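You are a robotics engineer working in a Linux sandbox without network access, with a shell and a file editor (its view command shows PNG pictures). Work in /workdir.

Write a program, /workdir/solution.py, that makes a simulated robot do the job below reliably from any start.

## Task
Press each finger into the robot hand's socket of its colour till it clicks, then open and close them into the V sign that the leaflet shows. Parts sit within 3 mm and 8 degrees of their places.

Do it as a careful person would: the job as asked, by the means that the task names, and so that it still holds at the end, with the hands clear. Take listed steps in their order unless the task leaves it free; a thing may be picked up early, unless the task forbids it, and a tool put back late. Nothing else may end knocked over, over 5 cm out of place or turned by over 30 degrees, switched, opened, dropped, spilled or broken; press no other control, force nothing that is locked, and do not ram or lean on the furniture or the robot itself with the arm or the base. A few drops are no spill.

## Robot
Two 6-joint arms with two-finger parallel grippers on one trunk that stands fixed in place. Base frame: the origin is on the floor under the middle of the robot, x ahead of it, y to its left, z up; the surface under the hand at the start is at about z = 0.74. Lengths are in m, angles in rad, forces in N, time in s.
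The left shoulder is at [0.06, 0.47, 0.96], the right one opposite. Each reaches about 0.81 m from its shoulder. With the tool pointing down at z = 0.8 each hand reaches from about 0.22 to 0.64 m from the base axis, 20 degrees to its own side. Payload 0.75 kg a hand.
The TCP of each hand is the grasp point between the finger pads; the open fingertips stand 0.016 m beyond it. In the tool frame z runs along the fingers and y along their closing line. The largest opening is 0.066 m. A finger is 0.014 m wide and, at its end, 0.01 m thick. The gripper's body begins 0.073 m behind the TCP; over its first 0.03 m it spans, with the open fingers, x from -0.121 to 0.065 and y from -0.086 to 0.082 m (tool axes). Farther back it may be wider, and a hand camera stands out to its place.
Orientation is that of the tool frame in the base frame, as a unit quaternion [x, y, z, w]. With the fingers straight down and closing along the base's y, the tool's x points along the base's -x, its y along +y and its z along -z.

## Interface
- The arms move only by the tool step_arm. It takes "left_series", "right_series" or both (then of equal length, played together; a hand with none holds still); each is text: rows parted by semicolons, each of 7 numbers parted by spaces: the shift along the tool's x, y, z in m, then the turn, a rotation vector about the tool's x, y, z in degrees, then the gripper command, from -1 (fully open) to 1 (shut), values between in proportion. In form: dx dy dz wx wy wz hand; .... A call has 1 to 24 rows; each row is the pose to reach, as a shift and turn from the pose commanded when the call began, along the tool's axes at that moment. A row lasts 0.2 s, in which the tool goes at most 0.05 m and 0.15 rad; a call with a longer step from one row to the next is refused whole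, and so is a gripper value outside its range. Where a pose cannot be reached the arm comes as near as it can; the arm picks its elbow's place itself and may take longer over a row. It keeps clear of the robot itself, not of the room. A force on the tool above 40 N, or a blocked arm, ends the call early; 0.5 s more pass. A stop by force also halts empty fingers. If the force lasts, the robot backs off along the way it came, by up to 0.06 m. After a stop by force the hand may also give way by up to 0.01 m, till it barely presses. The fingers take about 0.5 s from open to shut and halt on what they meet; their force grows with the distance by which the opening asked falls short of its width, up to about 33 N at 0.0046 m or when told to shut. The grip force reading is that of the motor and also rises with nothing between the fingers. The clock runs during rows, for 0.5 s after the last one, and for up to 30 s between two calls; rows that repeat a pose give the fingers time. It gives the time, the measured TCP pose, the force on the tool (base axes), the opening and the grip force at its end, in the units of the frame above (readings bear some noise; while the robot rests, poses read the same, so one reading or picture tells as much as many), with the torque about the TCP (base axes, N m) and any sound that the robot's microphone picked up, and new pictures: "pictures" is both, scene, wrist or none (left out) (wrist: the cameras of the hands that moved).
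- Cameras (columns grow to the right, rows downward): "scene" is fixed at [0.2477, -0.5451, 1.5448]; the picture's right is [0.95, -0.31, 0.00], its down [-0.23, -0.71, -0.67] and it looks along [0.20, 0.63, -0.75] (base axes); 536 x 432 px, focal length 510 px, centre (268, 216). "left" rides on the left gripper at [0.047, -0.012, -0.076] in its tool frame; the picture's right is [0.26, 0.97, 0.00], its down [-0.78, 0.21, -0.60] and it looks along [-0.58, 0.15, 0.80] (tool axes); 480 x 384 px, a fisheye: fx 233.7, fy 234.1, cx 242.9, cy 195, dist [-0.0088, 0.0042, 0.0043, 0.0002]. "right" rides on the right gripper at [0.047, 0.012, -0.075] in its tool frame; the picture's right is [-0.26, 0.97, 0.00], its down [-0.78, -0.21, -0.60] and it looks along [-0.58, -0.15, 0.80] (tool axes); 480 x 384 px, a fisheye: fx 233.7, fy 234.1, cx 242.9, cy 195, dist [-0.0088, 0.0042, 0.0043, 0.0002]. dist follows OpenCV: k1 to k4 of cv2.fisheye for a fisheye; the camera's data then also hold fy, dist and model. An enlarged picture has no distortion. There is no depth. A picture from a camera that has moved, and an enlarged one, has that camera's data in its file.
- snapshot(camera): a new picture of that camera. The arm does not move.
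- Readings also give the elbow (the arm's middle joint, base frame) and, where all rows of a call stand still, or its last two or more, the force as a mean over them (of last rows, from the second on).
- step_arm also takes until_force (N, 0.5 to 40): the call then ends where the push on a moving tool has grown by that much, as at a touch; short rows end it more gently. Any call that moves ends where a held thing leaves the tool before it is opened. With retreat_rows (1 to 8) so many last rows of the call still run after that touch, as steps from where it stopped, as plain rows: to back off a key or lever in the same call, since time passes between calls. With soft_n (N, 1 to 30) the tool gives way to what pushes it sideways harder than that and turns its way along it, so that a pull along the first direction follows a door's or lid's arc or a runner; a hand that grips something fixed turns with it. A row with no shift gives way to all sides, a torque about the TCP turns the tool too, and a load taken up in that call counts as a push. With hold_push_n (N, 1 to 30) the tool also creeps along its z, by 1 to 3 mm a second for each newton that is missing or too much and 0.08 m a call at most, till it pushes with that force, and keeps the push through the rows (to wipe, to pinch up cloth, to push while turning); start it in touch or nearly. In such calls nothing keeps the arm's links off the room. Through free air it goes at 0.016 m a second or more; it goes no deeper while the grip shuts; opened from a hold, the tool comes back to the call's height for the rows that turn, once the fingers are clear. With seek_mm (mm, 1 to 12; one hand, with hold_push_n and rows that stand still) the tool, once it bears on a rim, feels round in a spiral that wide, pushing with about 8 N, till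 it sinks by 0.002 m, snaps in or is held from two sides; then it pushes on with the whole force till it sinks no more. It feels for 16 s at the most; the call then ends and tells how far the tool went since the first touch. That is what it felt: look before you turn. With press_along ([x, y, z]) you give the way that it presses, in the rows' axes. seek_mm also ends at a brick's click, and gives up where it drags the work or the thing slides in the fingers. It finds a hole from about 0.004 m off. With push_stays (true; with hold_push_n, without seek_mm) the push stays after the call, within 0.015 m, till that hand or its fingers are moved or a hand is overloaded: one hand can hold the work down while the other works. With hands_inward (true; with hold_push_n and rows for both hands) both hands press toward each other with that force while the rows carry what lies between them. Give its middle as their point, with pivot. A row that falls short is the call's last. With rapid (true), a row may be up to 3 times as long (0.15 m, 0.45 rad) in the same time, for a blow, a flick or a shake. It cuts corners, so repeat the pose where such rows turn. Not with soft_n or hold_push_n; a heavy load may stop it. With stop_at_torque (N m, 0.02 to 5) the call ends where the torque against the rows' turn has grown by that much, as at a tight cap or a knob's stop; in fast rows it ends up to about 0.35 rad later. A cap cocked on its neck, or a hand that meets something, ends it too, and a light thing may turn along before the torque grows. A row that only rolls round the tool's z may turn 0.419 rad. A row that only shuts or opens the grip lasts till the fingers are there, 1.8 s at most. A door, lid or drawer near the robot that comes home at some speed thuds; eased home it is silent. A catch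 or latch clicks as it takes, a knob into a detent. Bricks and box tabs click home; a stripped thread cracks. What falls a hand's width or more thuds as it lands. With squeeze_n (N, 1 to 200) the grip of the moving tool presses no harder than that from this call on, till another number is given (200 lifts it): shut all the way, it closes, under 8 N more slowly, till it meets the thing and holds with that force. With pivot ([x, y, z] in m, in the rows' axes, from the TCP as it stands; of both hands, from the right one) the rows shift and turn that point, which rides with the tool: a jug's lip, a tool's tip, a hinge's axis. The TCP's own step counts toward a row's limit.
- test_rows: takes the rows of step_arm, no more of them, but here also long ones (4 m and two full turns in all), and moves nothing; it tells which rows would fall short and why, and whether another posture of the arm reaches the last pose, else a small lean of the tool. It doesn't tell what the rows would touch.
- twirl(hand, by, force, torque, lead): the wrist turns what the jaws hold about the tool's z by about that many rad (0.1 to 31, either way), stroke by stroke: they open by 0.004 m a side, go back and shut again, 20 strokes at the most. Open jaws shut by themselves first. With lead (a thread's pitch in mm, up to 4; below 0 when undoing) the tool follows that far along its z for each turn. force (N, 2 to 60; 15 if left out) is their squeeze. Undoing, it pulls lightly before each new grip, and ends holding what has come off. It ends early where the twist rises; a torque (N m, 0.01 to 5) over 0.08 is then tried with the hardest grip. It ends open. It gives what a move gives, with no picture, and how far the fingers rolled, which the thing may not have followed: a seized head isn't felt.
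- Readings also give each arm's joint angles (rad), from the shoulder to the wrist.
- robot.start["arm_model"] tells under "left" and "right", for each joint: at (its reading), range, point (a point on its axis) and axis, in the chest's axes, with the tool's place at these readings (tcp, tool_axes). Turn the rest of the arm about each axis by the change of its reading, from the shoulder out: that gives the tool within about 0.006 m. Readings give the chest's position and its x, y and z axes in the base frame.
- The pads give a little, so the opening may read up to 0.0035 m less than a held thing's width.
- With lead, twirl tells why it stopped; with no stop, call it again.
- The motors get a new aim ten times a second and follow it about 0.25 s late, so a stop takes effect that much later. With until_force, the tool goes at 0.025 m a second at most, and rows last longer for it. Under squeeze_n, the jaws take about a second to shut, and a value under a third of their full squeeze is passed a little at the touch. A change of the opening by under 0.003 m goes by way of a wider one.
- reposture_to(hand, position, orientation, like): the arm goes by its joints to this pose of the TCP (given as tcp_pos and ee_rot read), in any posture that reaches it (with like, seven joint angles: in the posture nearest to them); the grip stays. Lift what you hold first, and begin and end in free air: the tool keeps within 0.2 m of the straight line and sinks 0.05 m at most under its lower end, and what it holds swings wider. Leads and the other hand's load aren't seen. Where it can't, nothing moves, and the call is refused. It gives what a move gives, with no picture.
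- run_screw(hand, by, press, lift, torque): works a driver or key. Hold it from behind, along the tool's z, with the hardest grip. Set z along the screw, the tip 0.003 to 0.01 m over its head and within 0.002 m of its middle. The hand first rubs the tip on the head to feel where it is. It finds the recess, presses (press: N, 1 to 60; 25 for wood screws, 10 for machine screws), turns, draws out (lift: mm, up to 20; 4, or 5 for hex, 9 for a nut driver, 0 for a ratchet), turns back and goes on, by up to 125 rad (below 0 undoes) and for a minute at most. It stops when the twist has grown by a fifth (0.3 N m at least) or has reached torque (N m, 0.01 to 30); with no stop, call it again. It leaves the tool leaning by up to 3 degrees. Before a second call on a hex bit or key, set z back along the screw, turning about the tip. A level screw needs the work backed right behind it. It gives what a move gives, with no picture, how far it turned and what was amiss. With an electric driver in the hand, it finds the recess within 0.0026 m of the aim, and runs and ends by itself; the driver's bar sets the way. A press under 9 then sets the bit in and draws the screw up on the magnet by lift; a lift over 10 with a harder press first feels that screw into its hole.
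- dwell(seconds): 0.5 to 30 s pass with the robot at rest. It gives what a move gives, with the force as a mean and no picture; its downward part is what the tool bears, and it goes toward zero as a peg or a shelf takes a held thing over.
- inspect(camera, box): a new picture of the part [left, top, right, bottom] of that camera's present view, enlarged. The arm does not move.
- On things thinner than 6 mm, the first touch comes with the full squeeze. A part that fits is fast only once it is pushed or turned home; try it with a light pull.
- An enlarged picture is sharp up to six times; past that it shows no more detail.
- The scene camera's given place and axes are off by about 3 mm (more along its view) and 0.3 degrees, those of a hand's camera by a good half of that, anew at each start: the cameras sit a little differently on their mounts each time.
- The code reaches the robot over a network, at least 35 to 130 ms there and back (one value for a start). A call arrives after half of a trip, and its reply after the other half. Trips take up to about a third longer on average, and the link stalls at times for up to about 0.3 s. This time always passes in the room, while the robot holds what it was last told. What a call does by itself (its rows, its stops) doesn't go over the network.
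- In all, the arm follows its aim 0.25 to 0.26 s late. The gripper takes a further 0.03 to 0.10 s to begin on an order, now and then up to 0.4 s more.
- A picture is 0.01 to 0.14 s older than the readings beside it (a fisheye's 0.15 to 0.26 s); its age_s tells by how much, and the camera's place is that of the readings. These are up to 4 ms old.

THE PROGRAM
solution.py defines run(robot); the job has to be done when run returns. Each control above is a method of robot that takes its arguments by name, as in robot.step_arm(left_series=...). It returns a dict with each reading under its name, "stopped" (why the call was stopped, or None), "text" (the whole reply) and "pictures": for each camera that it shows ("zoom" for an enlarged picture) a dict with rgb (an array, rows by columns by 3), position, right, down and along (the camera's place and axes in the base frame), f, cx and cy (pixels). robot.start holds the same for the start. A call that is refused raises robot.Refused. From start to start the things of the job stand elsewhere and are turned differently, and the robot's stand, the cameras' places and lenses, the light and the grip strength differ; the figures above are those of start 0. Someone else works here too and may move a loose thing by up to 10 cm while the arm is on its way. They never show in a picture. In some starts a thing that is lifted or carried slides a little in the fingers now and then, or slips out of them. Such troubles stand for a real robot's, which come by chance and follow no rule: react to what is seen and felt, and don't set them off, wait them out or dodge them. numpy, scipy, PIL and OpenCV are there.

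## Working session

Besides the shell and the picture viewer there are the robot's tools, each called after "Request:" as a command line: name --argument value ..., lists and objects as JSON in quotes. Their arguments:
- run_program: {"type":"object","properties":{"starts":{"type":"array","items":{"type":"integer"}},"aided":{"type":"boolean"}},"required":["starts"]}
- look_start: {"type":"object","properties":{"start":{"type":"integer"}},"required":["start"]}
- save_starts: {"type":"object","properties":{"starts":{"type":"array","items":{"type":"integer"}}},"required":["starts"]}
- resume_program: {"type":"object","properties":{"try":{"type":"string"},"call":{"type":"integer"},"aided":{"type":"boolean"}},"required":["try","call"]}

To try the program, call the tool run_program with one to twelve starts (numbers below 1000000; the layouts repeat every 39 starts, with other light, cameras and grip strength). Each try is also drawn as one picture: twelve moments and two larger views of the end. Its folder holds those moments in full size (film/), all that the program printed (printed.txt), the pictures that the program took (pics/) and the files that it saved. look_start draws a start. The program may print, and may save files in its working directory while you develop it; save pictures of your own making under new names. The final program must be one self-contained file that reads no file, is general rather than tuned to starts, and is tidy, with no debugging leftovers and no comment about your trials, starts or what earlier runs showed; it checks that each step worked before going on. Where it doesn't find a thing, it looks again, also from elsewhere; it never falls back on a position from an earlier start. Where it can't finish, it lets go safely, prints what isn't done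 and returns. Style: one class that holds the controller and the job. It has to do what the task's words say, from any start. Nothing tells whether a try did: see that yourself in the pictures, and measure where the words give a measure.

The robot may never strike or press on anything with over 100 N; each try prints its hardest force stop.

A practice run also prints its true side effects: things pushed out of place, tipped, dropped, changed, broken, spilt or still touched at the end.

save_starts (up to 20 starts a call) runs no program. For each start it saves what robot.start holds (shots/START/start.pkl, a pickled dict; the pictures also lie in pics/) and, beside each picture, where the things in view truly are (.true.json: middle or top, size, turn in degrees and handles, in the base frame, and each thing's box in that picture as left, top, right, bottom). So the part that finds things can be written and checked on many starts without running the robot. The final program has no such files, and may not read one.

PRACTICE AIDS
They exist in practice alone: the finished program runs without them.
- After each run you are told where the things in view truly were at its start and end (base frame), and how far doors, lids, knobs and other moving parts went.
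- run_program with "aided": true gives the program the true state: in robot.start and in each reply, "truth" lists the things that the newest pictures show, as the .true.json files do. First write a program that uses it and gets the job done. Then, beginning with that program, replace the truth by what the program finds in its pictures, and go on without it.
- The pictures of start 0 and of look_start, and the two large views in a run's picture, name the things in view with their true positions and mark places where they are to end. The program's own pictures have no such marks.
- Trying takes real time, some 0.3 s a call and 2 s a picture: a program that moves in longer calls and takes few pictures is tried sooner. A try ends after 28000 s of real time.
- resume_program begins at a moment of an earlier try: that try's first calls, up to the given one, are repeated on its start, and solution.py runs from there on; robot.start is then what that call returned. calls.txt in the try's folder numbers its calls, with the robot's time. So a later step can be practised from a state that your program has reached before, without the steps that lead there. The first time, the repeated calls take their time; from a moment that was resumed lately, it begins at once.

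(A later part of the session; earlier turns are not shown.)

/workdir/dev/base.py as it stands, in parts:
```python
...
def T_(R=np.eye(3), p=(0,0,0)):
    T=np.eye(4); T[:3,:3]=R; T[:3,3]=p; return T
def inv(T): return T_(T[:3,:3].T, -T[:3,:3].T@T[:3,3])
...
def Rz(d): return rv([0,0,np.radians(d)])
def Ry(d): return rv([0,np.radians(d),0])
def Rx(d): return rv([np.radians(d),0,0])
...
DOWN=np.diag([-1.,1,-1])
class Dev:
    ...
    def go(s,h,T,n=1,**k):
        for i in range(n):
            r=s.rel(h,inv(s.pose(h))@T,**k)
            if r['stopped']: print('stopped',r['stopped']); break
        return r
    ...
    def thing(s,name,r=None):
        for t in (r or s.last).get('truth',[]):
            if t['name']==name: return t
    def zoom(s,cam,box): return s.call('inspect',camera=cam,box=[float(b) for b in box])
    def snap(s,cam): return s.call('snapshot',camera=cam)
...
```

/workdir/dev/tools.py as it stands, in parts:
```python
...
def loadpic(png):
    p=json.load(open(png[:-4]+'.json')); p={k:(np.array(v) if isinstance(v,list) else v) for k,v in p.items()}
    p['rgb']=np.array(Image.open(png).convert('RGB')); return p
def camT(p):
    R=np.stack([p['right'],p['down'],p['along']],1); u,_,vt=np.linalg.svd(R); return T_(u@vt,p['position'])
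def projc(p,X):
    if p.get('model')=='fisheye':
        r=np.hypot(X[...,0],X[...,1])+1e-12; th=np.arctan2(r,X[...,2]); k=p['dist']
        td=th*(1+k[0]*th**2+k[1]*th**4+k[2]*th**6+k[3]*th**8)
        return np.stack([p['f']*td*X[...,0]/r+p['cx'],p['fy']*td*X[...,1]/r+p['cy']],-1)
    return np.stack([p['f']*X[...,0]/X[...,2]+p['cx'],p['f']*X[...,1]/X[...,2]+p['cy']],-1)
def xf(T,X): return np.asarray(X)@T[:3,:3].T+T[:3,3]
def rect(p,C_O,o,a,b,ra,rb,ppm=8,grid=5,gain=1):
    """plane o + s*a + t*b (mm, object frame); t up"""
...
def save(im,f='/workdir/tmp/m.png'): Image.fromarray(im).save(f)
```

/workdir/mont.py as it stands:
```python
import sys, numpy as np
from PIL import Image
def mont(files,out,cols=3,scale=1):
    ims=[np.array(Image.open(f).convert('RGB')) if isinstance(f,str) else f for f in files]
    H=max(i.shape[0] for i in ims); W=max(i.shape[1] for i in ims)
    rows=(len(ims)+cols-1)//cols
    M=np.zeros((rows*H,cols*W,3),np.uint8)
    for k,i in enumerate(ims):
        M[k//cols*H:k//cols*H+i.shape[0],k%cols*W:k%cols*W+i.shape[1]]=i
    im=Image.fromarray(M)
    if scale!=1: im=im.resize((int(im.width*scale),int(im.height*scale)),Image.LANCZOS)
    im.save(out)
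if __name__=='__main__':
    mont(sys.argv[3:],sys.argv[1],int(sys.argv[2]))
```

View /workdir/tmp/m.png

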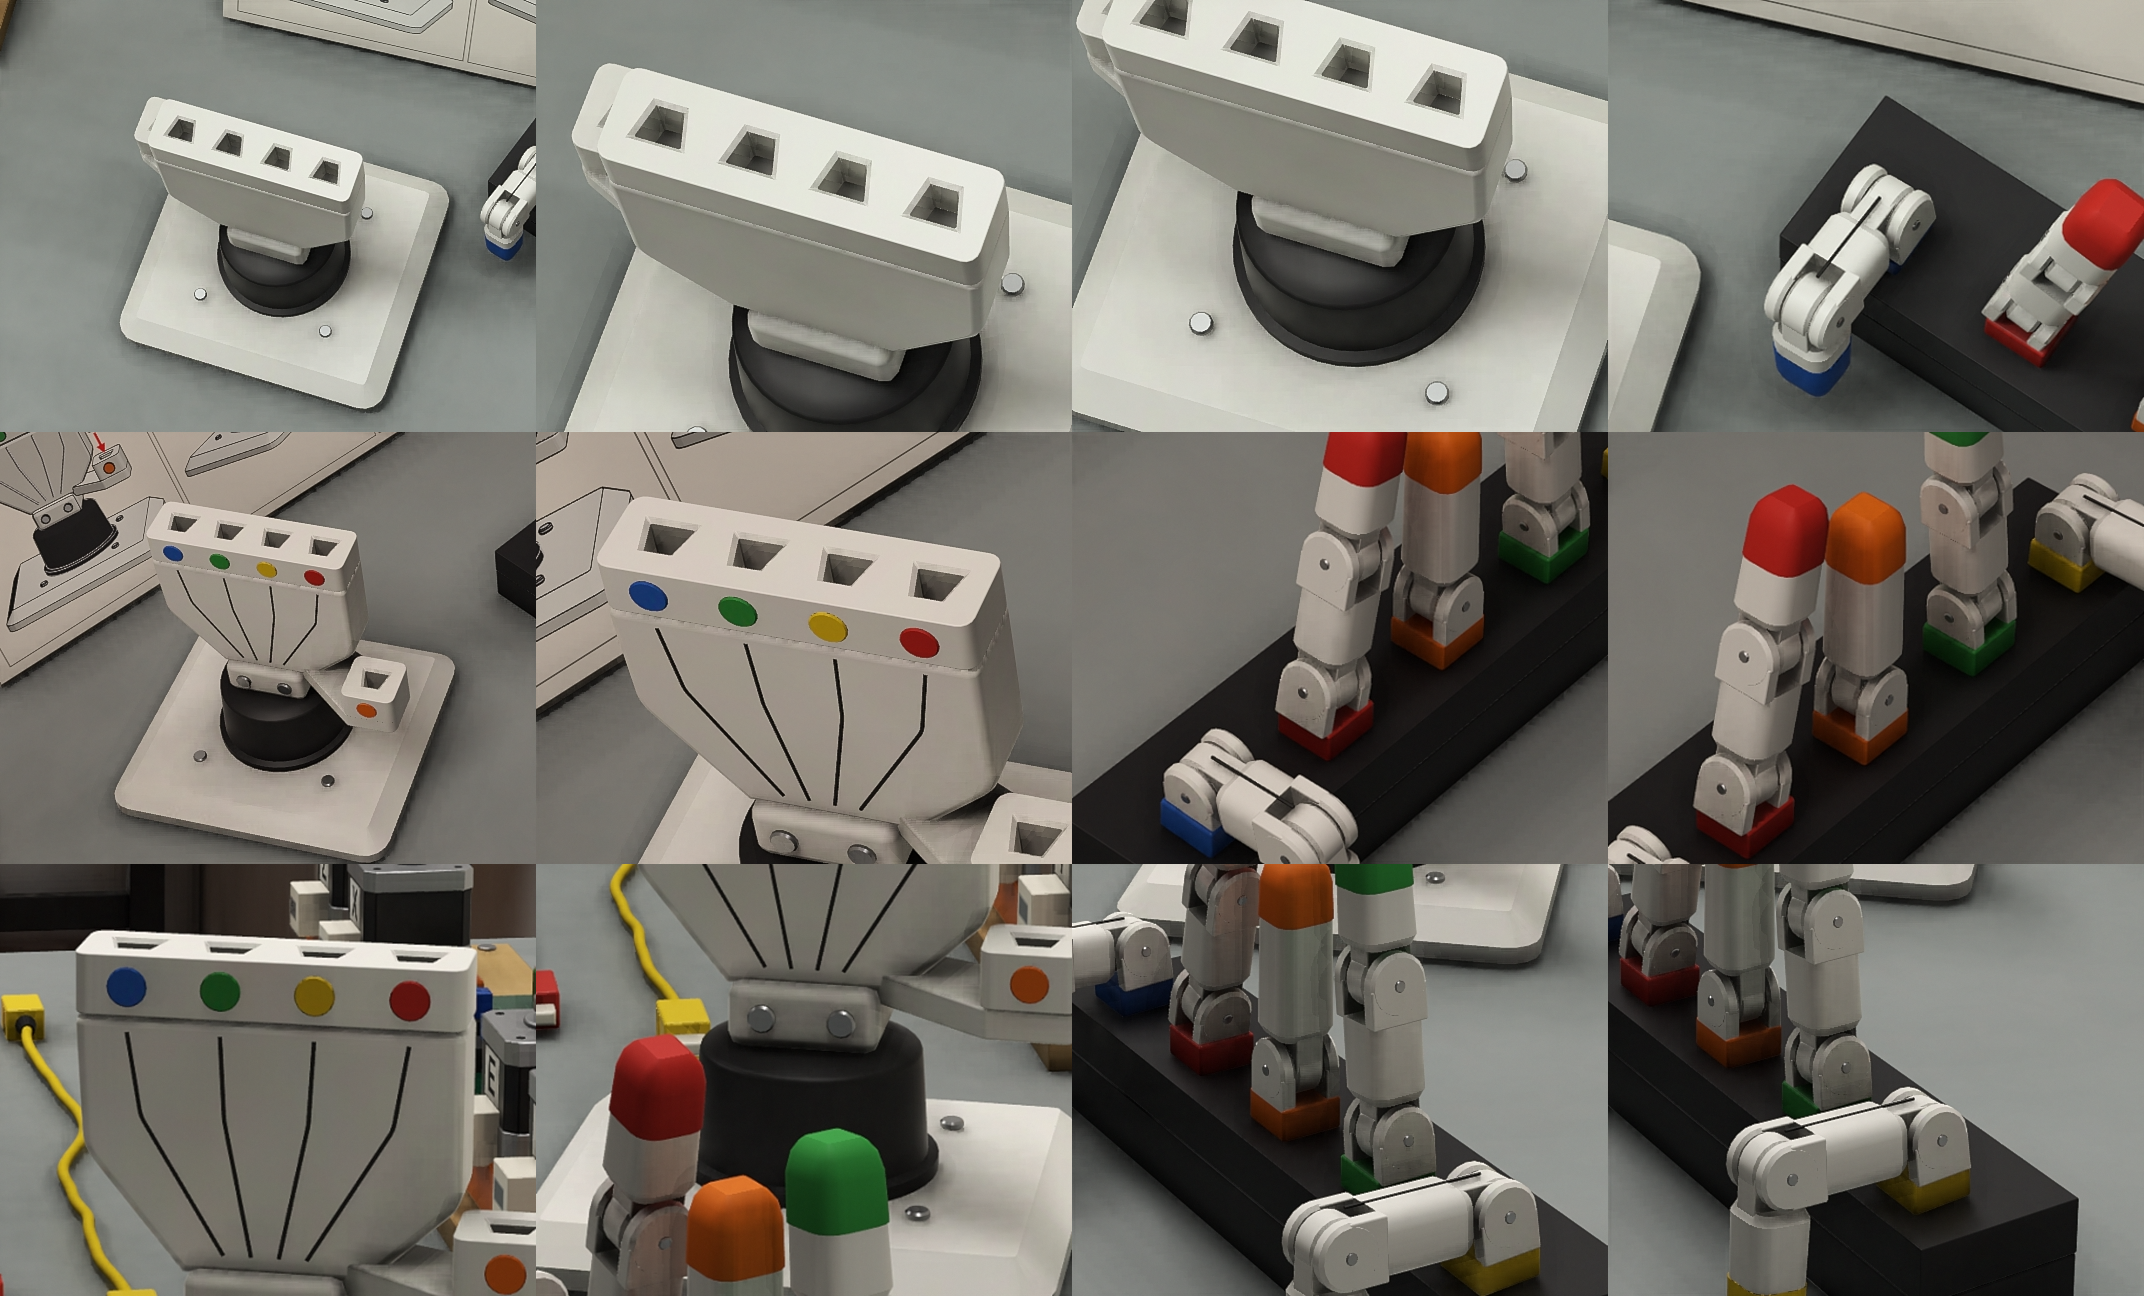

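```bash
cd /workdir; cat > tmp/r1.py <<'E'
import sys; sys.path.insert(0,'/workdir/dev')
from tools import *
def Z(run): return [loadpic(f) for f in sorted(glob.glob(f'/workdir/runs/{run}/pics/*zoom.png'))]
def HT(c,yaw): return T_(Rz(yaw),[c[0],c[1],0.896])@T_(p=[-0.008,0,0])
z=Z('006_start24'); H=HT([0.359,0.1],84)
a=rect(z[1],inv(camT(z[1]))@H,[0,0,0],[1,0,0],[0,1,0],(-65,65),(-25,25),ppm=12)
b=rect(z[0],inv(camT(z[0]))@H,[0,0,-150],[1,0,0],[0,1,0],(-80,80),(-80,80),ppm=4.8)
z=Z('006_start20'); H=HT([0.4,0.079],-19)
c=rect(z[0],inv(camT(z[0]))@H,[0,-12,0],[1,0,0],[0,0,1],(-65,95),(-165,10),ppm=4.8)
W=1560
def pad(i,h,w): o=np.zeros((h,w,3),'u1'); o[:i.shape[0],:i.shape[1]]=i; return o
save(np.vstack([pad(a,a.shape[0],W),pad(np.hstack([pad(b,850,775),pad(c,850,775)]),850,W)]))
E
python3 tmp/r1.py
```

```text
(no output)
```

View /workdir/tmp/m.png

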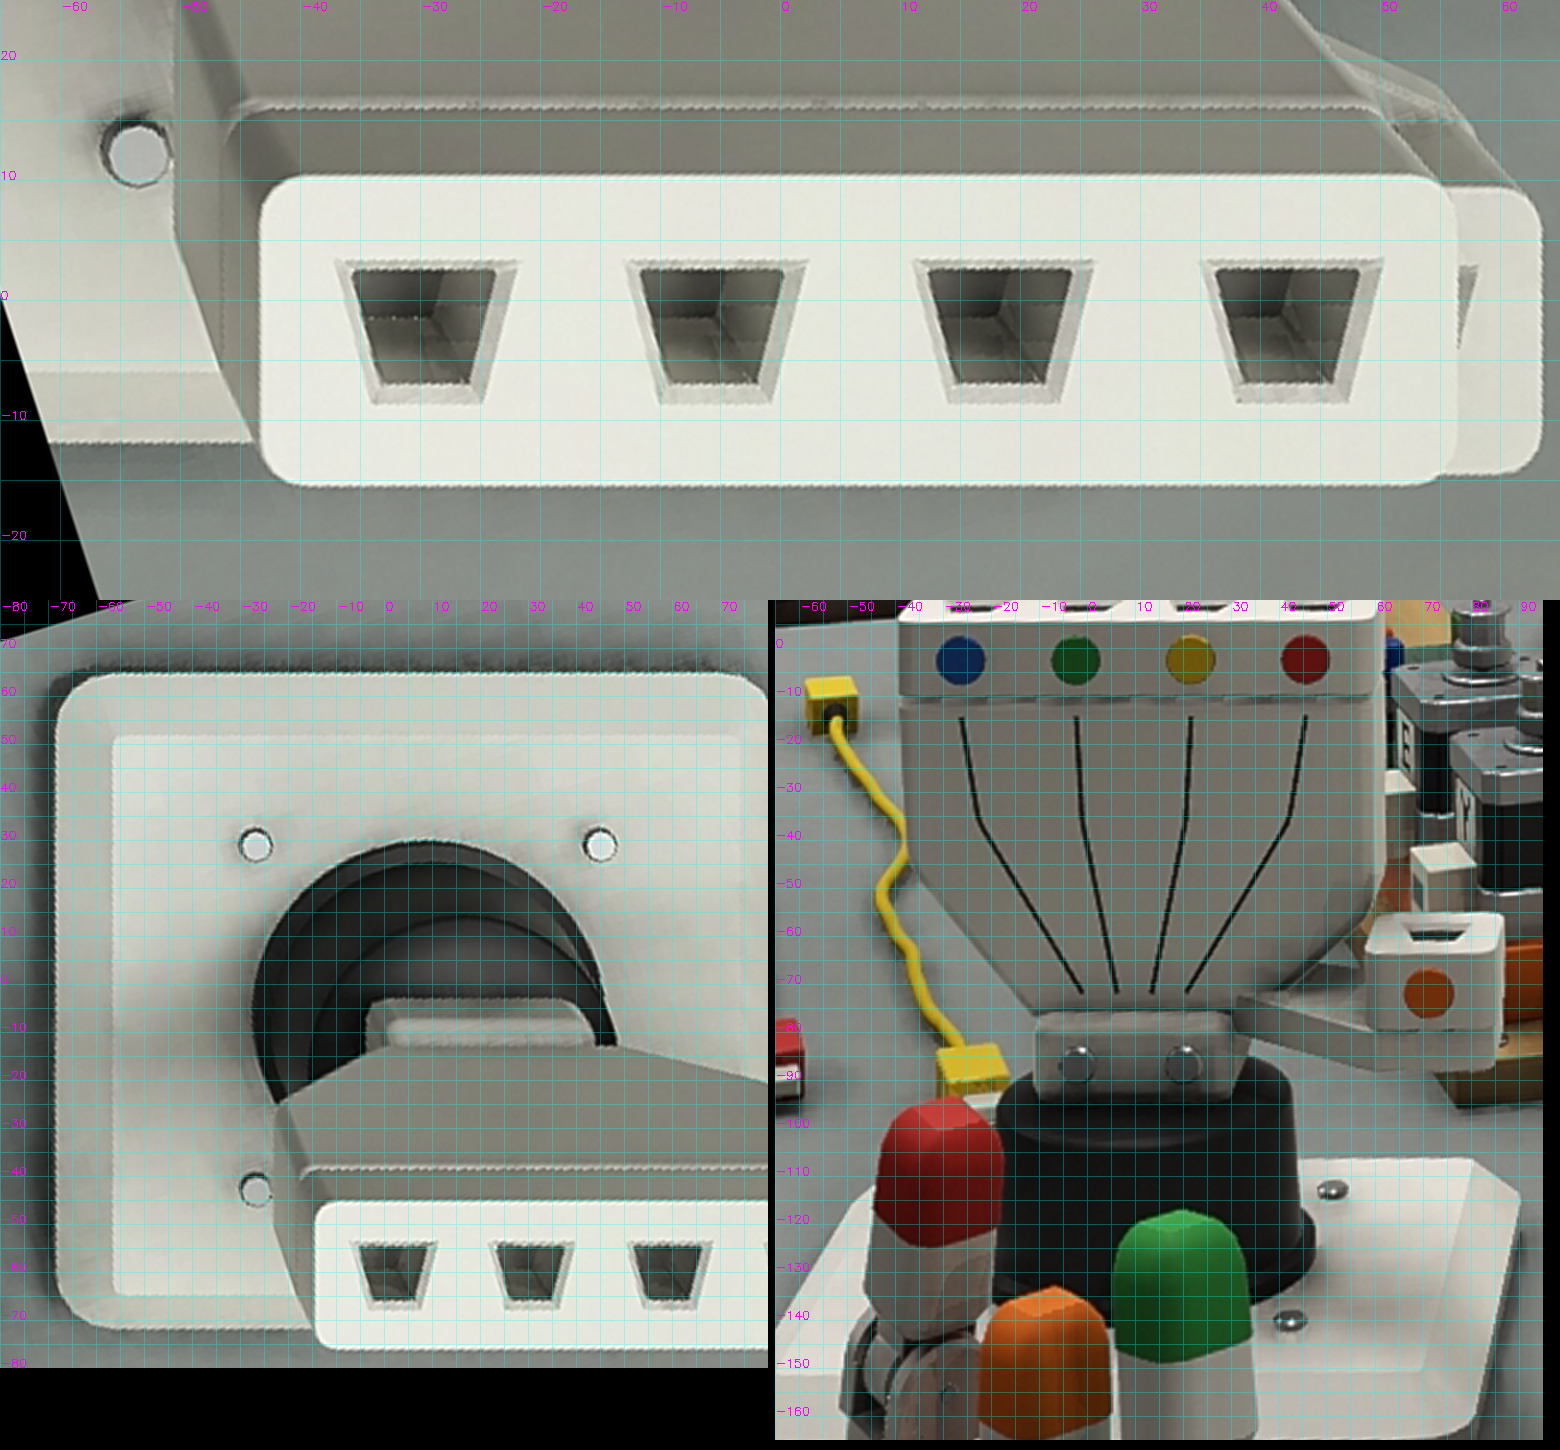

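```bash
cd /workdir; cat >> dev/tools.py <<'E'
def zoom_at(d,cam,P,size,pic=None):
    """zoom of camera cam on world point P (by readings)"""
    p=pic or (d.r.start['pictures']['scene'] if cam=='scene' else d.snap(cam)['pictures'][cam])
    c=xf(inv(camT(p)),P); u,v=projc(p,c); h=size/2*p['f']/(c[2] if cam=='scene' else np.linalg.norm(c))
    H,W=p['rgb'].shape[:2]; a=W/H if cam=='scene' else 1
    u=np.clip(u,h*a,W-h*a); v=np.clip(v,h,H-h)
    return d.zoom(cam,[u-h*a,v-h,u+h*a,v+h])
CAM={'left':np.array([0.047,-0.012,-0.076]),'right':np.array([0.047,0.012,-0.075])}
E
cat > solution.py <<'E'
import sys; sys.path.insert(0,'/workdir/dev')
from tools import *
def run(robot):
    d=Dev(robot)
    try: exp(d)
    finally: d.save()
def exp(d):
    F={n:d.thing('printed '+n) for n in ['little finger','index finger','thumb','ring finger','long finger']}
    d.go('left',T_(Rz(0)@DOWN,[0.35,0.45,1.10]))
    P=np.array([0.36,-0.33,1.03])
    sc=d.r.start['pictures']['scene']['position']; az=np.degrees(np.arctan2(*(P-sc)[[1,0]]))
    for g,dz in ((-1,0),(-1,-90),(1,0),(0.4,0)):
        d.go('right',T_(Rz(az-180+dz+90+90)@DOWN,P),grip=g,n=2,hold=3)
        zoom_at(d,'scene',P+[0,0,0.035],0.13)
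        if g==-1: zoom_at(d,'scene',P+[0,0,0.1],0.28)
    d.go('right',T_(DOWN,P),grip=-1,n=1)
    c=np.array(F['thumb']['centre']); R=Rz(F['thumb']['yaw'])
    # views from the front, tool tilted
    for x,tilt in ((0.09,30),(0.0,30),(-0.07,30)):
        Rt=R@Rx(tilt)@Rz(90)@DOWN
        d.go('right',T_(Rt,c+R@[x,-0.07,0.10]),n=1)
        d.go('right',T_(Rt,c+R@[x,-0.07,0.07]),n=2)
        p=d.snap('right')['pictures']['right']
        for n,f in F.items():
            if abs((R.T@(f['centre']-c))[0]-x)<0.05: zoom_at(d,'right',np.array(f['centre'])+[0,0,0.035],0.11,p)
        d.go('right',T_(Rt,c+R@[x,-0.07,0.11]),n=1)
E
```

```text
(no output)
```

Request:
run_program --starts '[28]' --aided true

```text
start 28: the program ran to its end; ended at 39 s after 38 calls; force stops 0; side effects: none; picture: runs/007_start28/film.png
truly, at the start (base frame, m): printed robot hand middle [0.367, 0.071, 0.818], turned -32.0 degrees; printed index finger middle [0.488, -0.22, 0.78], turned -61.0 degrees; printed long finger middle [0.554, -0.342, 0.78], turned -61.0 degrees; printed ring finger middle [0.532, -0.301, 0.78], turned -61.0 degrees; printed little finger middle [0.465, -0.18, 0.78], turned -61.0 degrees; printed thumb middle [0.51, -0.261, 0.78], turned -61.0 degrees; index finger tip middle [0.494, -0.231, 0.85], turned to 0.0 degrees (shut 0.0, open 95.0); ring finger tip middle [0.529, -0.295, 0.852], turned to 0.0 degrees (shut 0.0, open 95.0); index finger link middle [0.49, -0.224, 0.814], turned to 0.0 degrees (shut 0.0, open 95.0); thumb tip middle [0.51, -0.261, 0.82], turned to 0.0 degrees (shut 0.0, open 95.0); little finger link middle [0.45, -0.189, 0.795], turned to 85.0 degrees (shut 0.0, open 95.0); little finger tip middle [0.434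, -0.199, 0.782], turned to 85.0 degrees (shut 0.0, open 95.0); ring finger link middle [0.531, -0.299, 0.814], turned to 0.0 degrees (shut 0.0, open 95.0); long finger link middle [0.533, -0.353, 0.795], turned to 85.0 degrees (shut 0.0, open 95.0); long finger tip middle [0.513, -0.366, 0.777], turned to 85.0 degrees (shut 0.0, open 95.0); finger holder middle [0.517, -0.257, 0.758], turned -61.0 degrees
truly, at the end (base frame, m): printed robot hand middle [0.367, 0.071, 0.818], turned -32.0 degrees; printed index finger middle [0.488, -0.22, 0.78], turned -61.0 degrees; printed long finger middle [0.554, -0.342, 0.78], turned -61.0 degrees; printed ring finger middle [0.532, -0.301, 0.78], turned -61.0 degrees; printed little finger middle [0.465, -0.18, 0.78], turned -61.0 degrees; printed thumb middle [0.51, -0.261, 0.78], turned -61.0 degrees; index finger tip middle [0.494, -0.231, 0.85], turned to 0.0 degrees (shut 0.0, open 95.0); little finger link middle [0.45, -0.189, 0.795], turned to 85.0 degrees (shut 0.0, open 95.0); little finger tip middle [0.434, -0.199, 0.782], turned to 85.0 degrees (shut 0.0, open 95.0); index finger link middle [0.49, -0.224, 0.814], turned to 0.0 degrees (shut 0.0, open 95.0); thumb tip middle [0.51, -0.261, 0.82], turned to 0.0 degrees (shut 0.0, open 95.0); ring finger tip middle [0.529, -0.295, 0.852], turned to 0.0 degrees (shut 0.0, open 95.0); ring finger link middle [0.531, -0.299, 0.814], turned to 0.0 degrees (shut 0.0, open 95.0); finger holder middle [0.517, -0.257, 0.758], turned -61.0 degrees; long finger link middle [0.533, -0.353, 0.795], turned to 85.0 degrees (shut 0.0, open 95.0); long finger tip middle [0.513, -0.366, 0.777], turned to 85.0 degrees (shut 0.0, open 95.0)
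truly, parts that move: index finger tip turns from 0 (shut) to 95 (open) degrees: 0 at the start, 0 to 0 on the way, 0 at the end; ring finger tip turns from 0 (shut) to 95 (open) degrees: 0 at the start, 0 to 0 on the way, 0 at the end; index finger link turns from 0 (shut) to 95 (open) degrees: 0 at the start, 0 to 0 on the way, 0 at the end; thumb tip turns from 0 (shut) to 95 (open) degrees: 0 at the start, 0 to 0 on the way, 0 at the end; little finger link turns from 0 (shut) to 95 (open) degrees: 85 at the start, 85 to 85 on the way, 85 at the end; little finger tip turns from 0 (shut) to 95 (open) degrees: 85 at the start, 85 to 85 on the way, 85 at the end; ring finger link turns from 0 (shut) to 95 (open) degrees: 0 at the start, 0 to 0 on the way, 0 at the end; long finger link turns from 0 (shut) to 95 (open) degrees: 85 at the start, 85 to 85 on the way, 85 at the end
```

```bash
cd /workdir; r=$(ls -d runs/*start28 | tail -1); python3 mont.py tmp/m.png 4 $(ls $r/pics/*.png | grep -v 000_)
```

```text
(no output)
```

View /workdir/tmp/m.png

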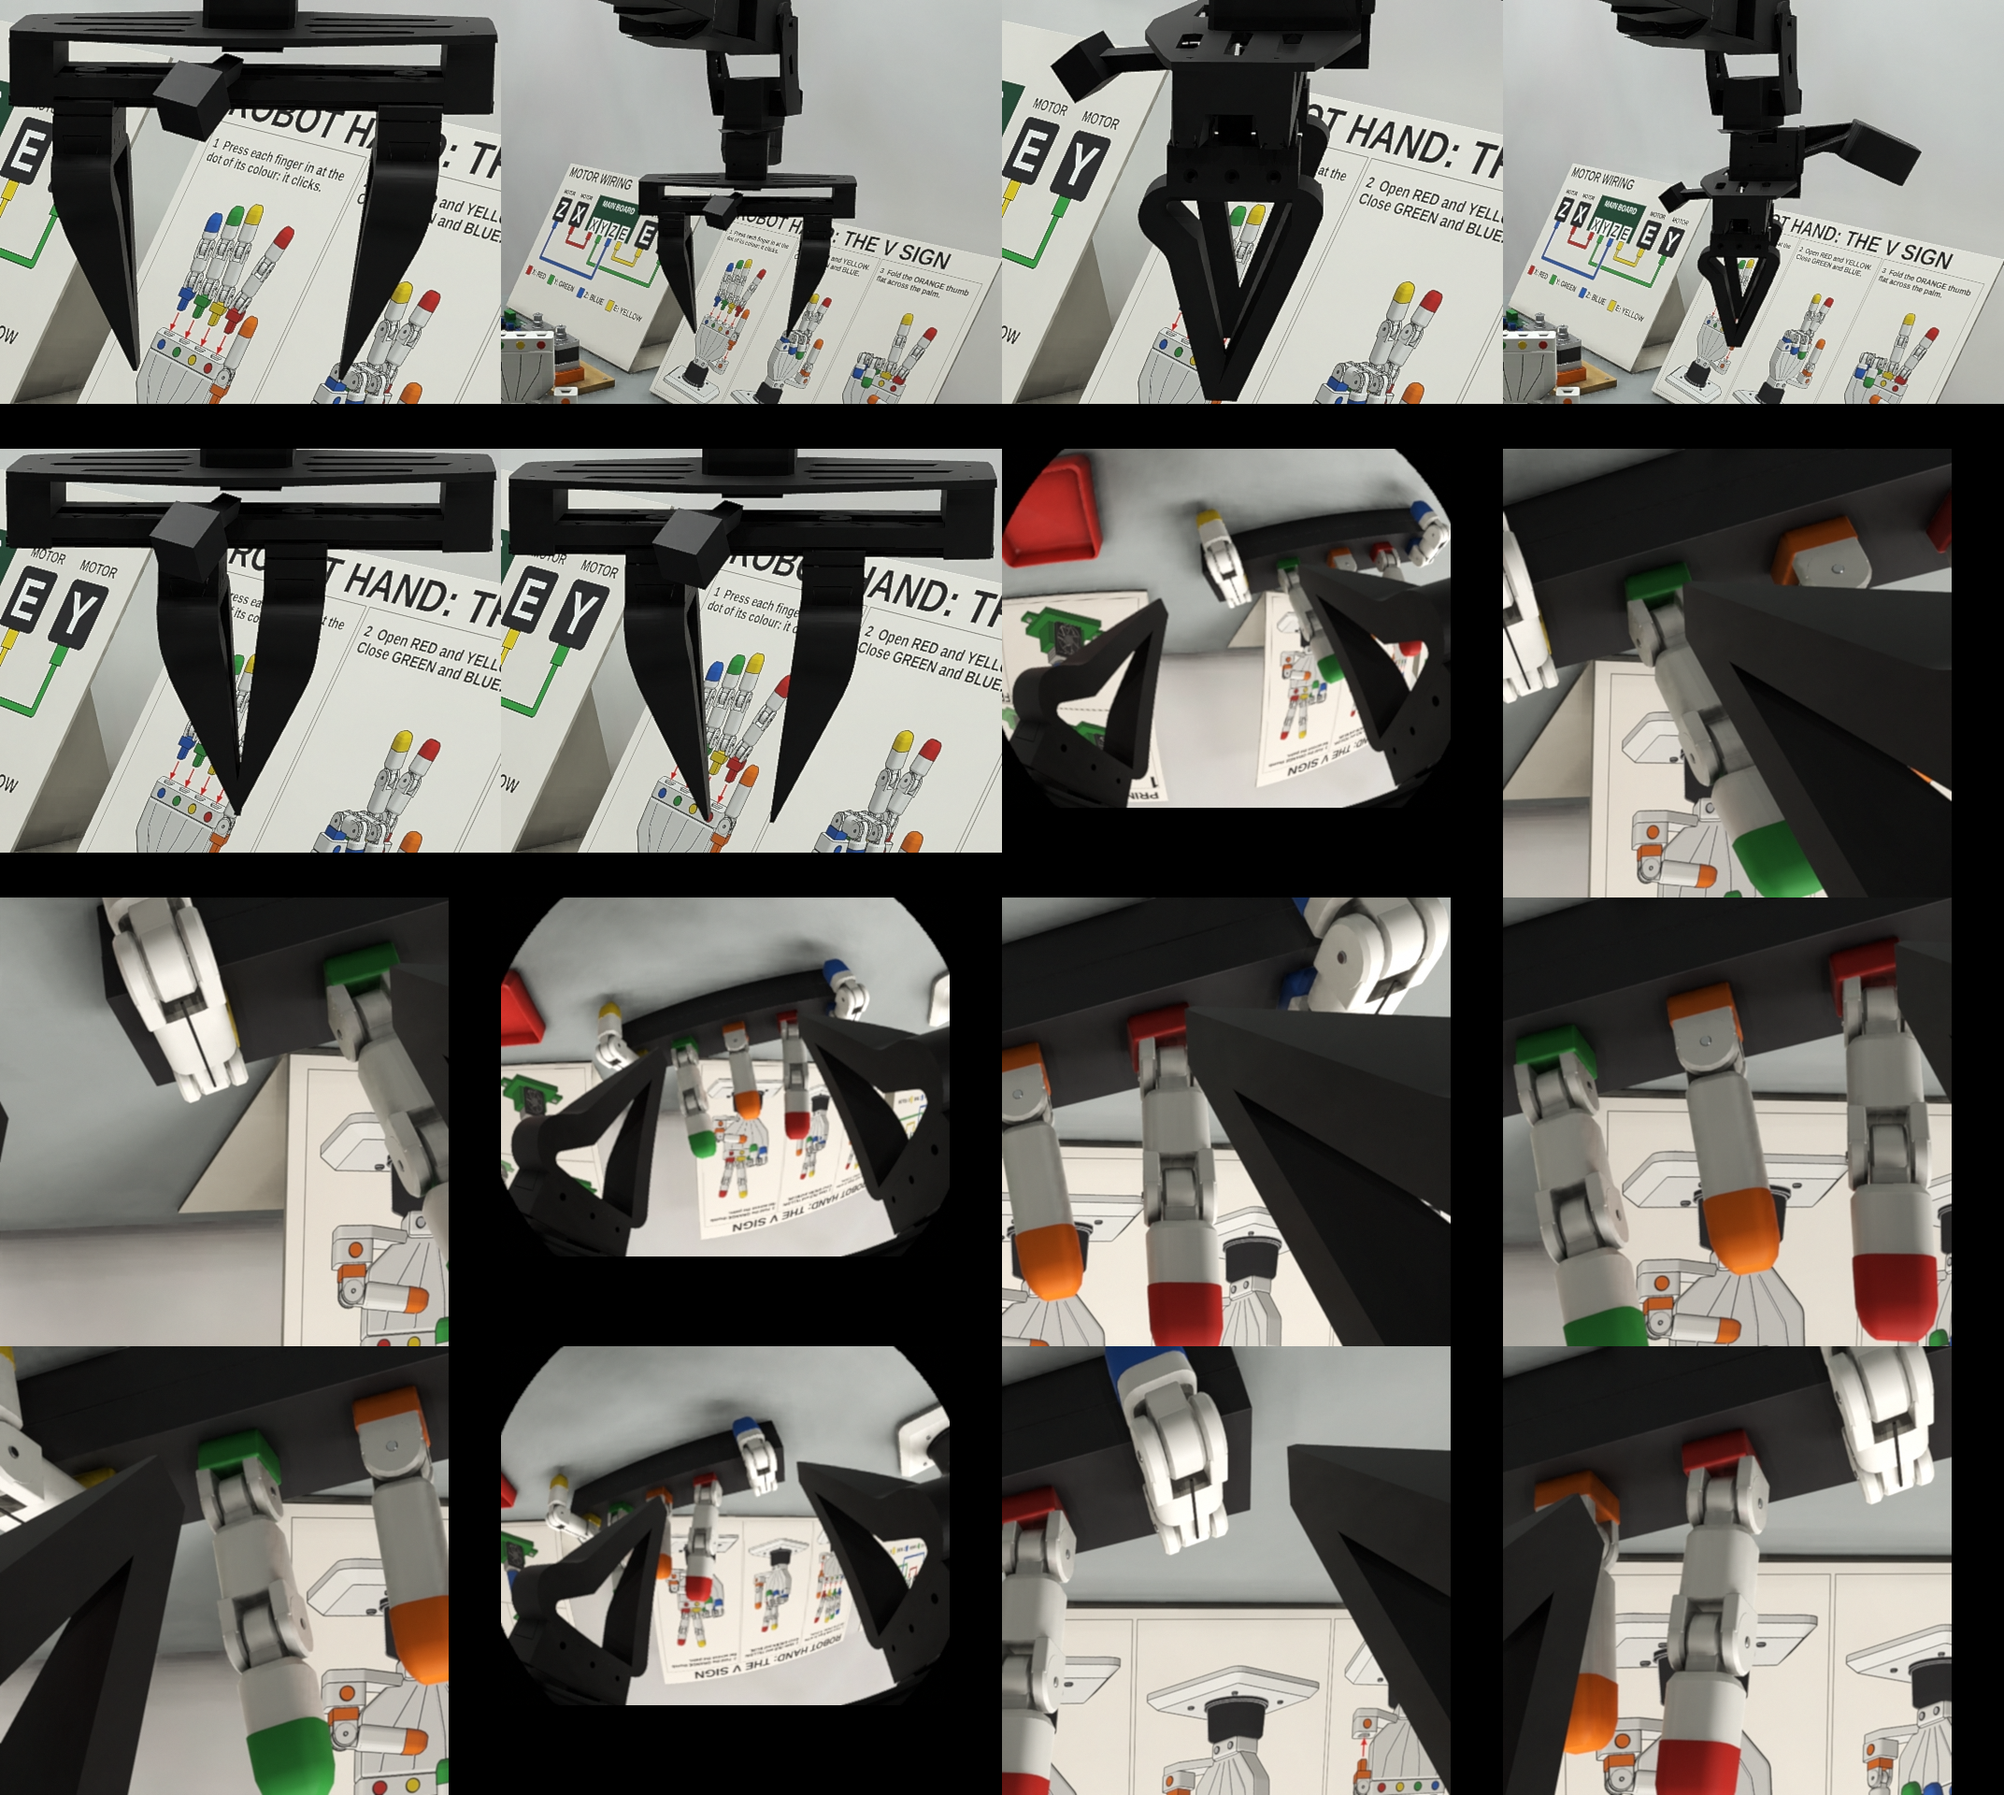

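```bash
cd /workdir; cat > tmp/r2.py <<'E'
import sys; sys.path.insert(0,'/workdir/dev')
from tools import *
def Z(run): return [loadpic(f) for f in sorted(glob.glob(f'/workdir/runs/{run}/pics/*zoom.png'))]
def FT(c,yaw): return T_(Rz(yaw),[c[0],c[1],0.776])
z=Z('006_start20'); 
a=rect(z[7],inv(camT(z[7]))@FT([0.379,-0.263],-66),[9.5,0,0],[0,1,0],[0,0,1],(-65,25),(-30,40),ppm=9,gain=1.3)
b=rect(z[6],inv(camT(z[6]))@FT([0.361,-0.221],-66)@T_(p=[0,0,.018])@T_(Ry(-7))@T_(p=[0,0,-.018]),[9.5,0,0],[0,1,0],[0,0,1],(-22,22),(-10,85),ppm=9,gain=1.3)
z=Z('004_start12'); 
c=rect(z[3],inv(camT(z[3]))@FT([0.378,-0.068],-117),[0,0,0],[1,0,0],[0,0,1],(-70,70),(-10,105),ppm=6,gain=1.3)
z=Z('006_start24'); 
e=rect(z[8],inv(camT(z[8]))@FT([0.385,-0.114],-114),[0,0,0],[1,0,0],[0,1,0],(-130,130),(-55,55),ppm=3.4,gain=1.8)
def pad(i,h,w): o=np.zeros((h,w,3),'u1'); o[:i.shape[0],:i.shape[1]]=i; return o
save(np.vstack([np.hstack([pad(a,860,890),pad(b,860,860)]),np.hstack([pad(e,700,890),pad(c,700,860)])]))
E
python3 tmp/r2.py
```

```text
(no output)
```

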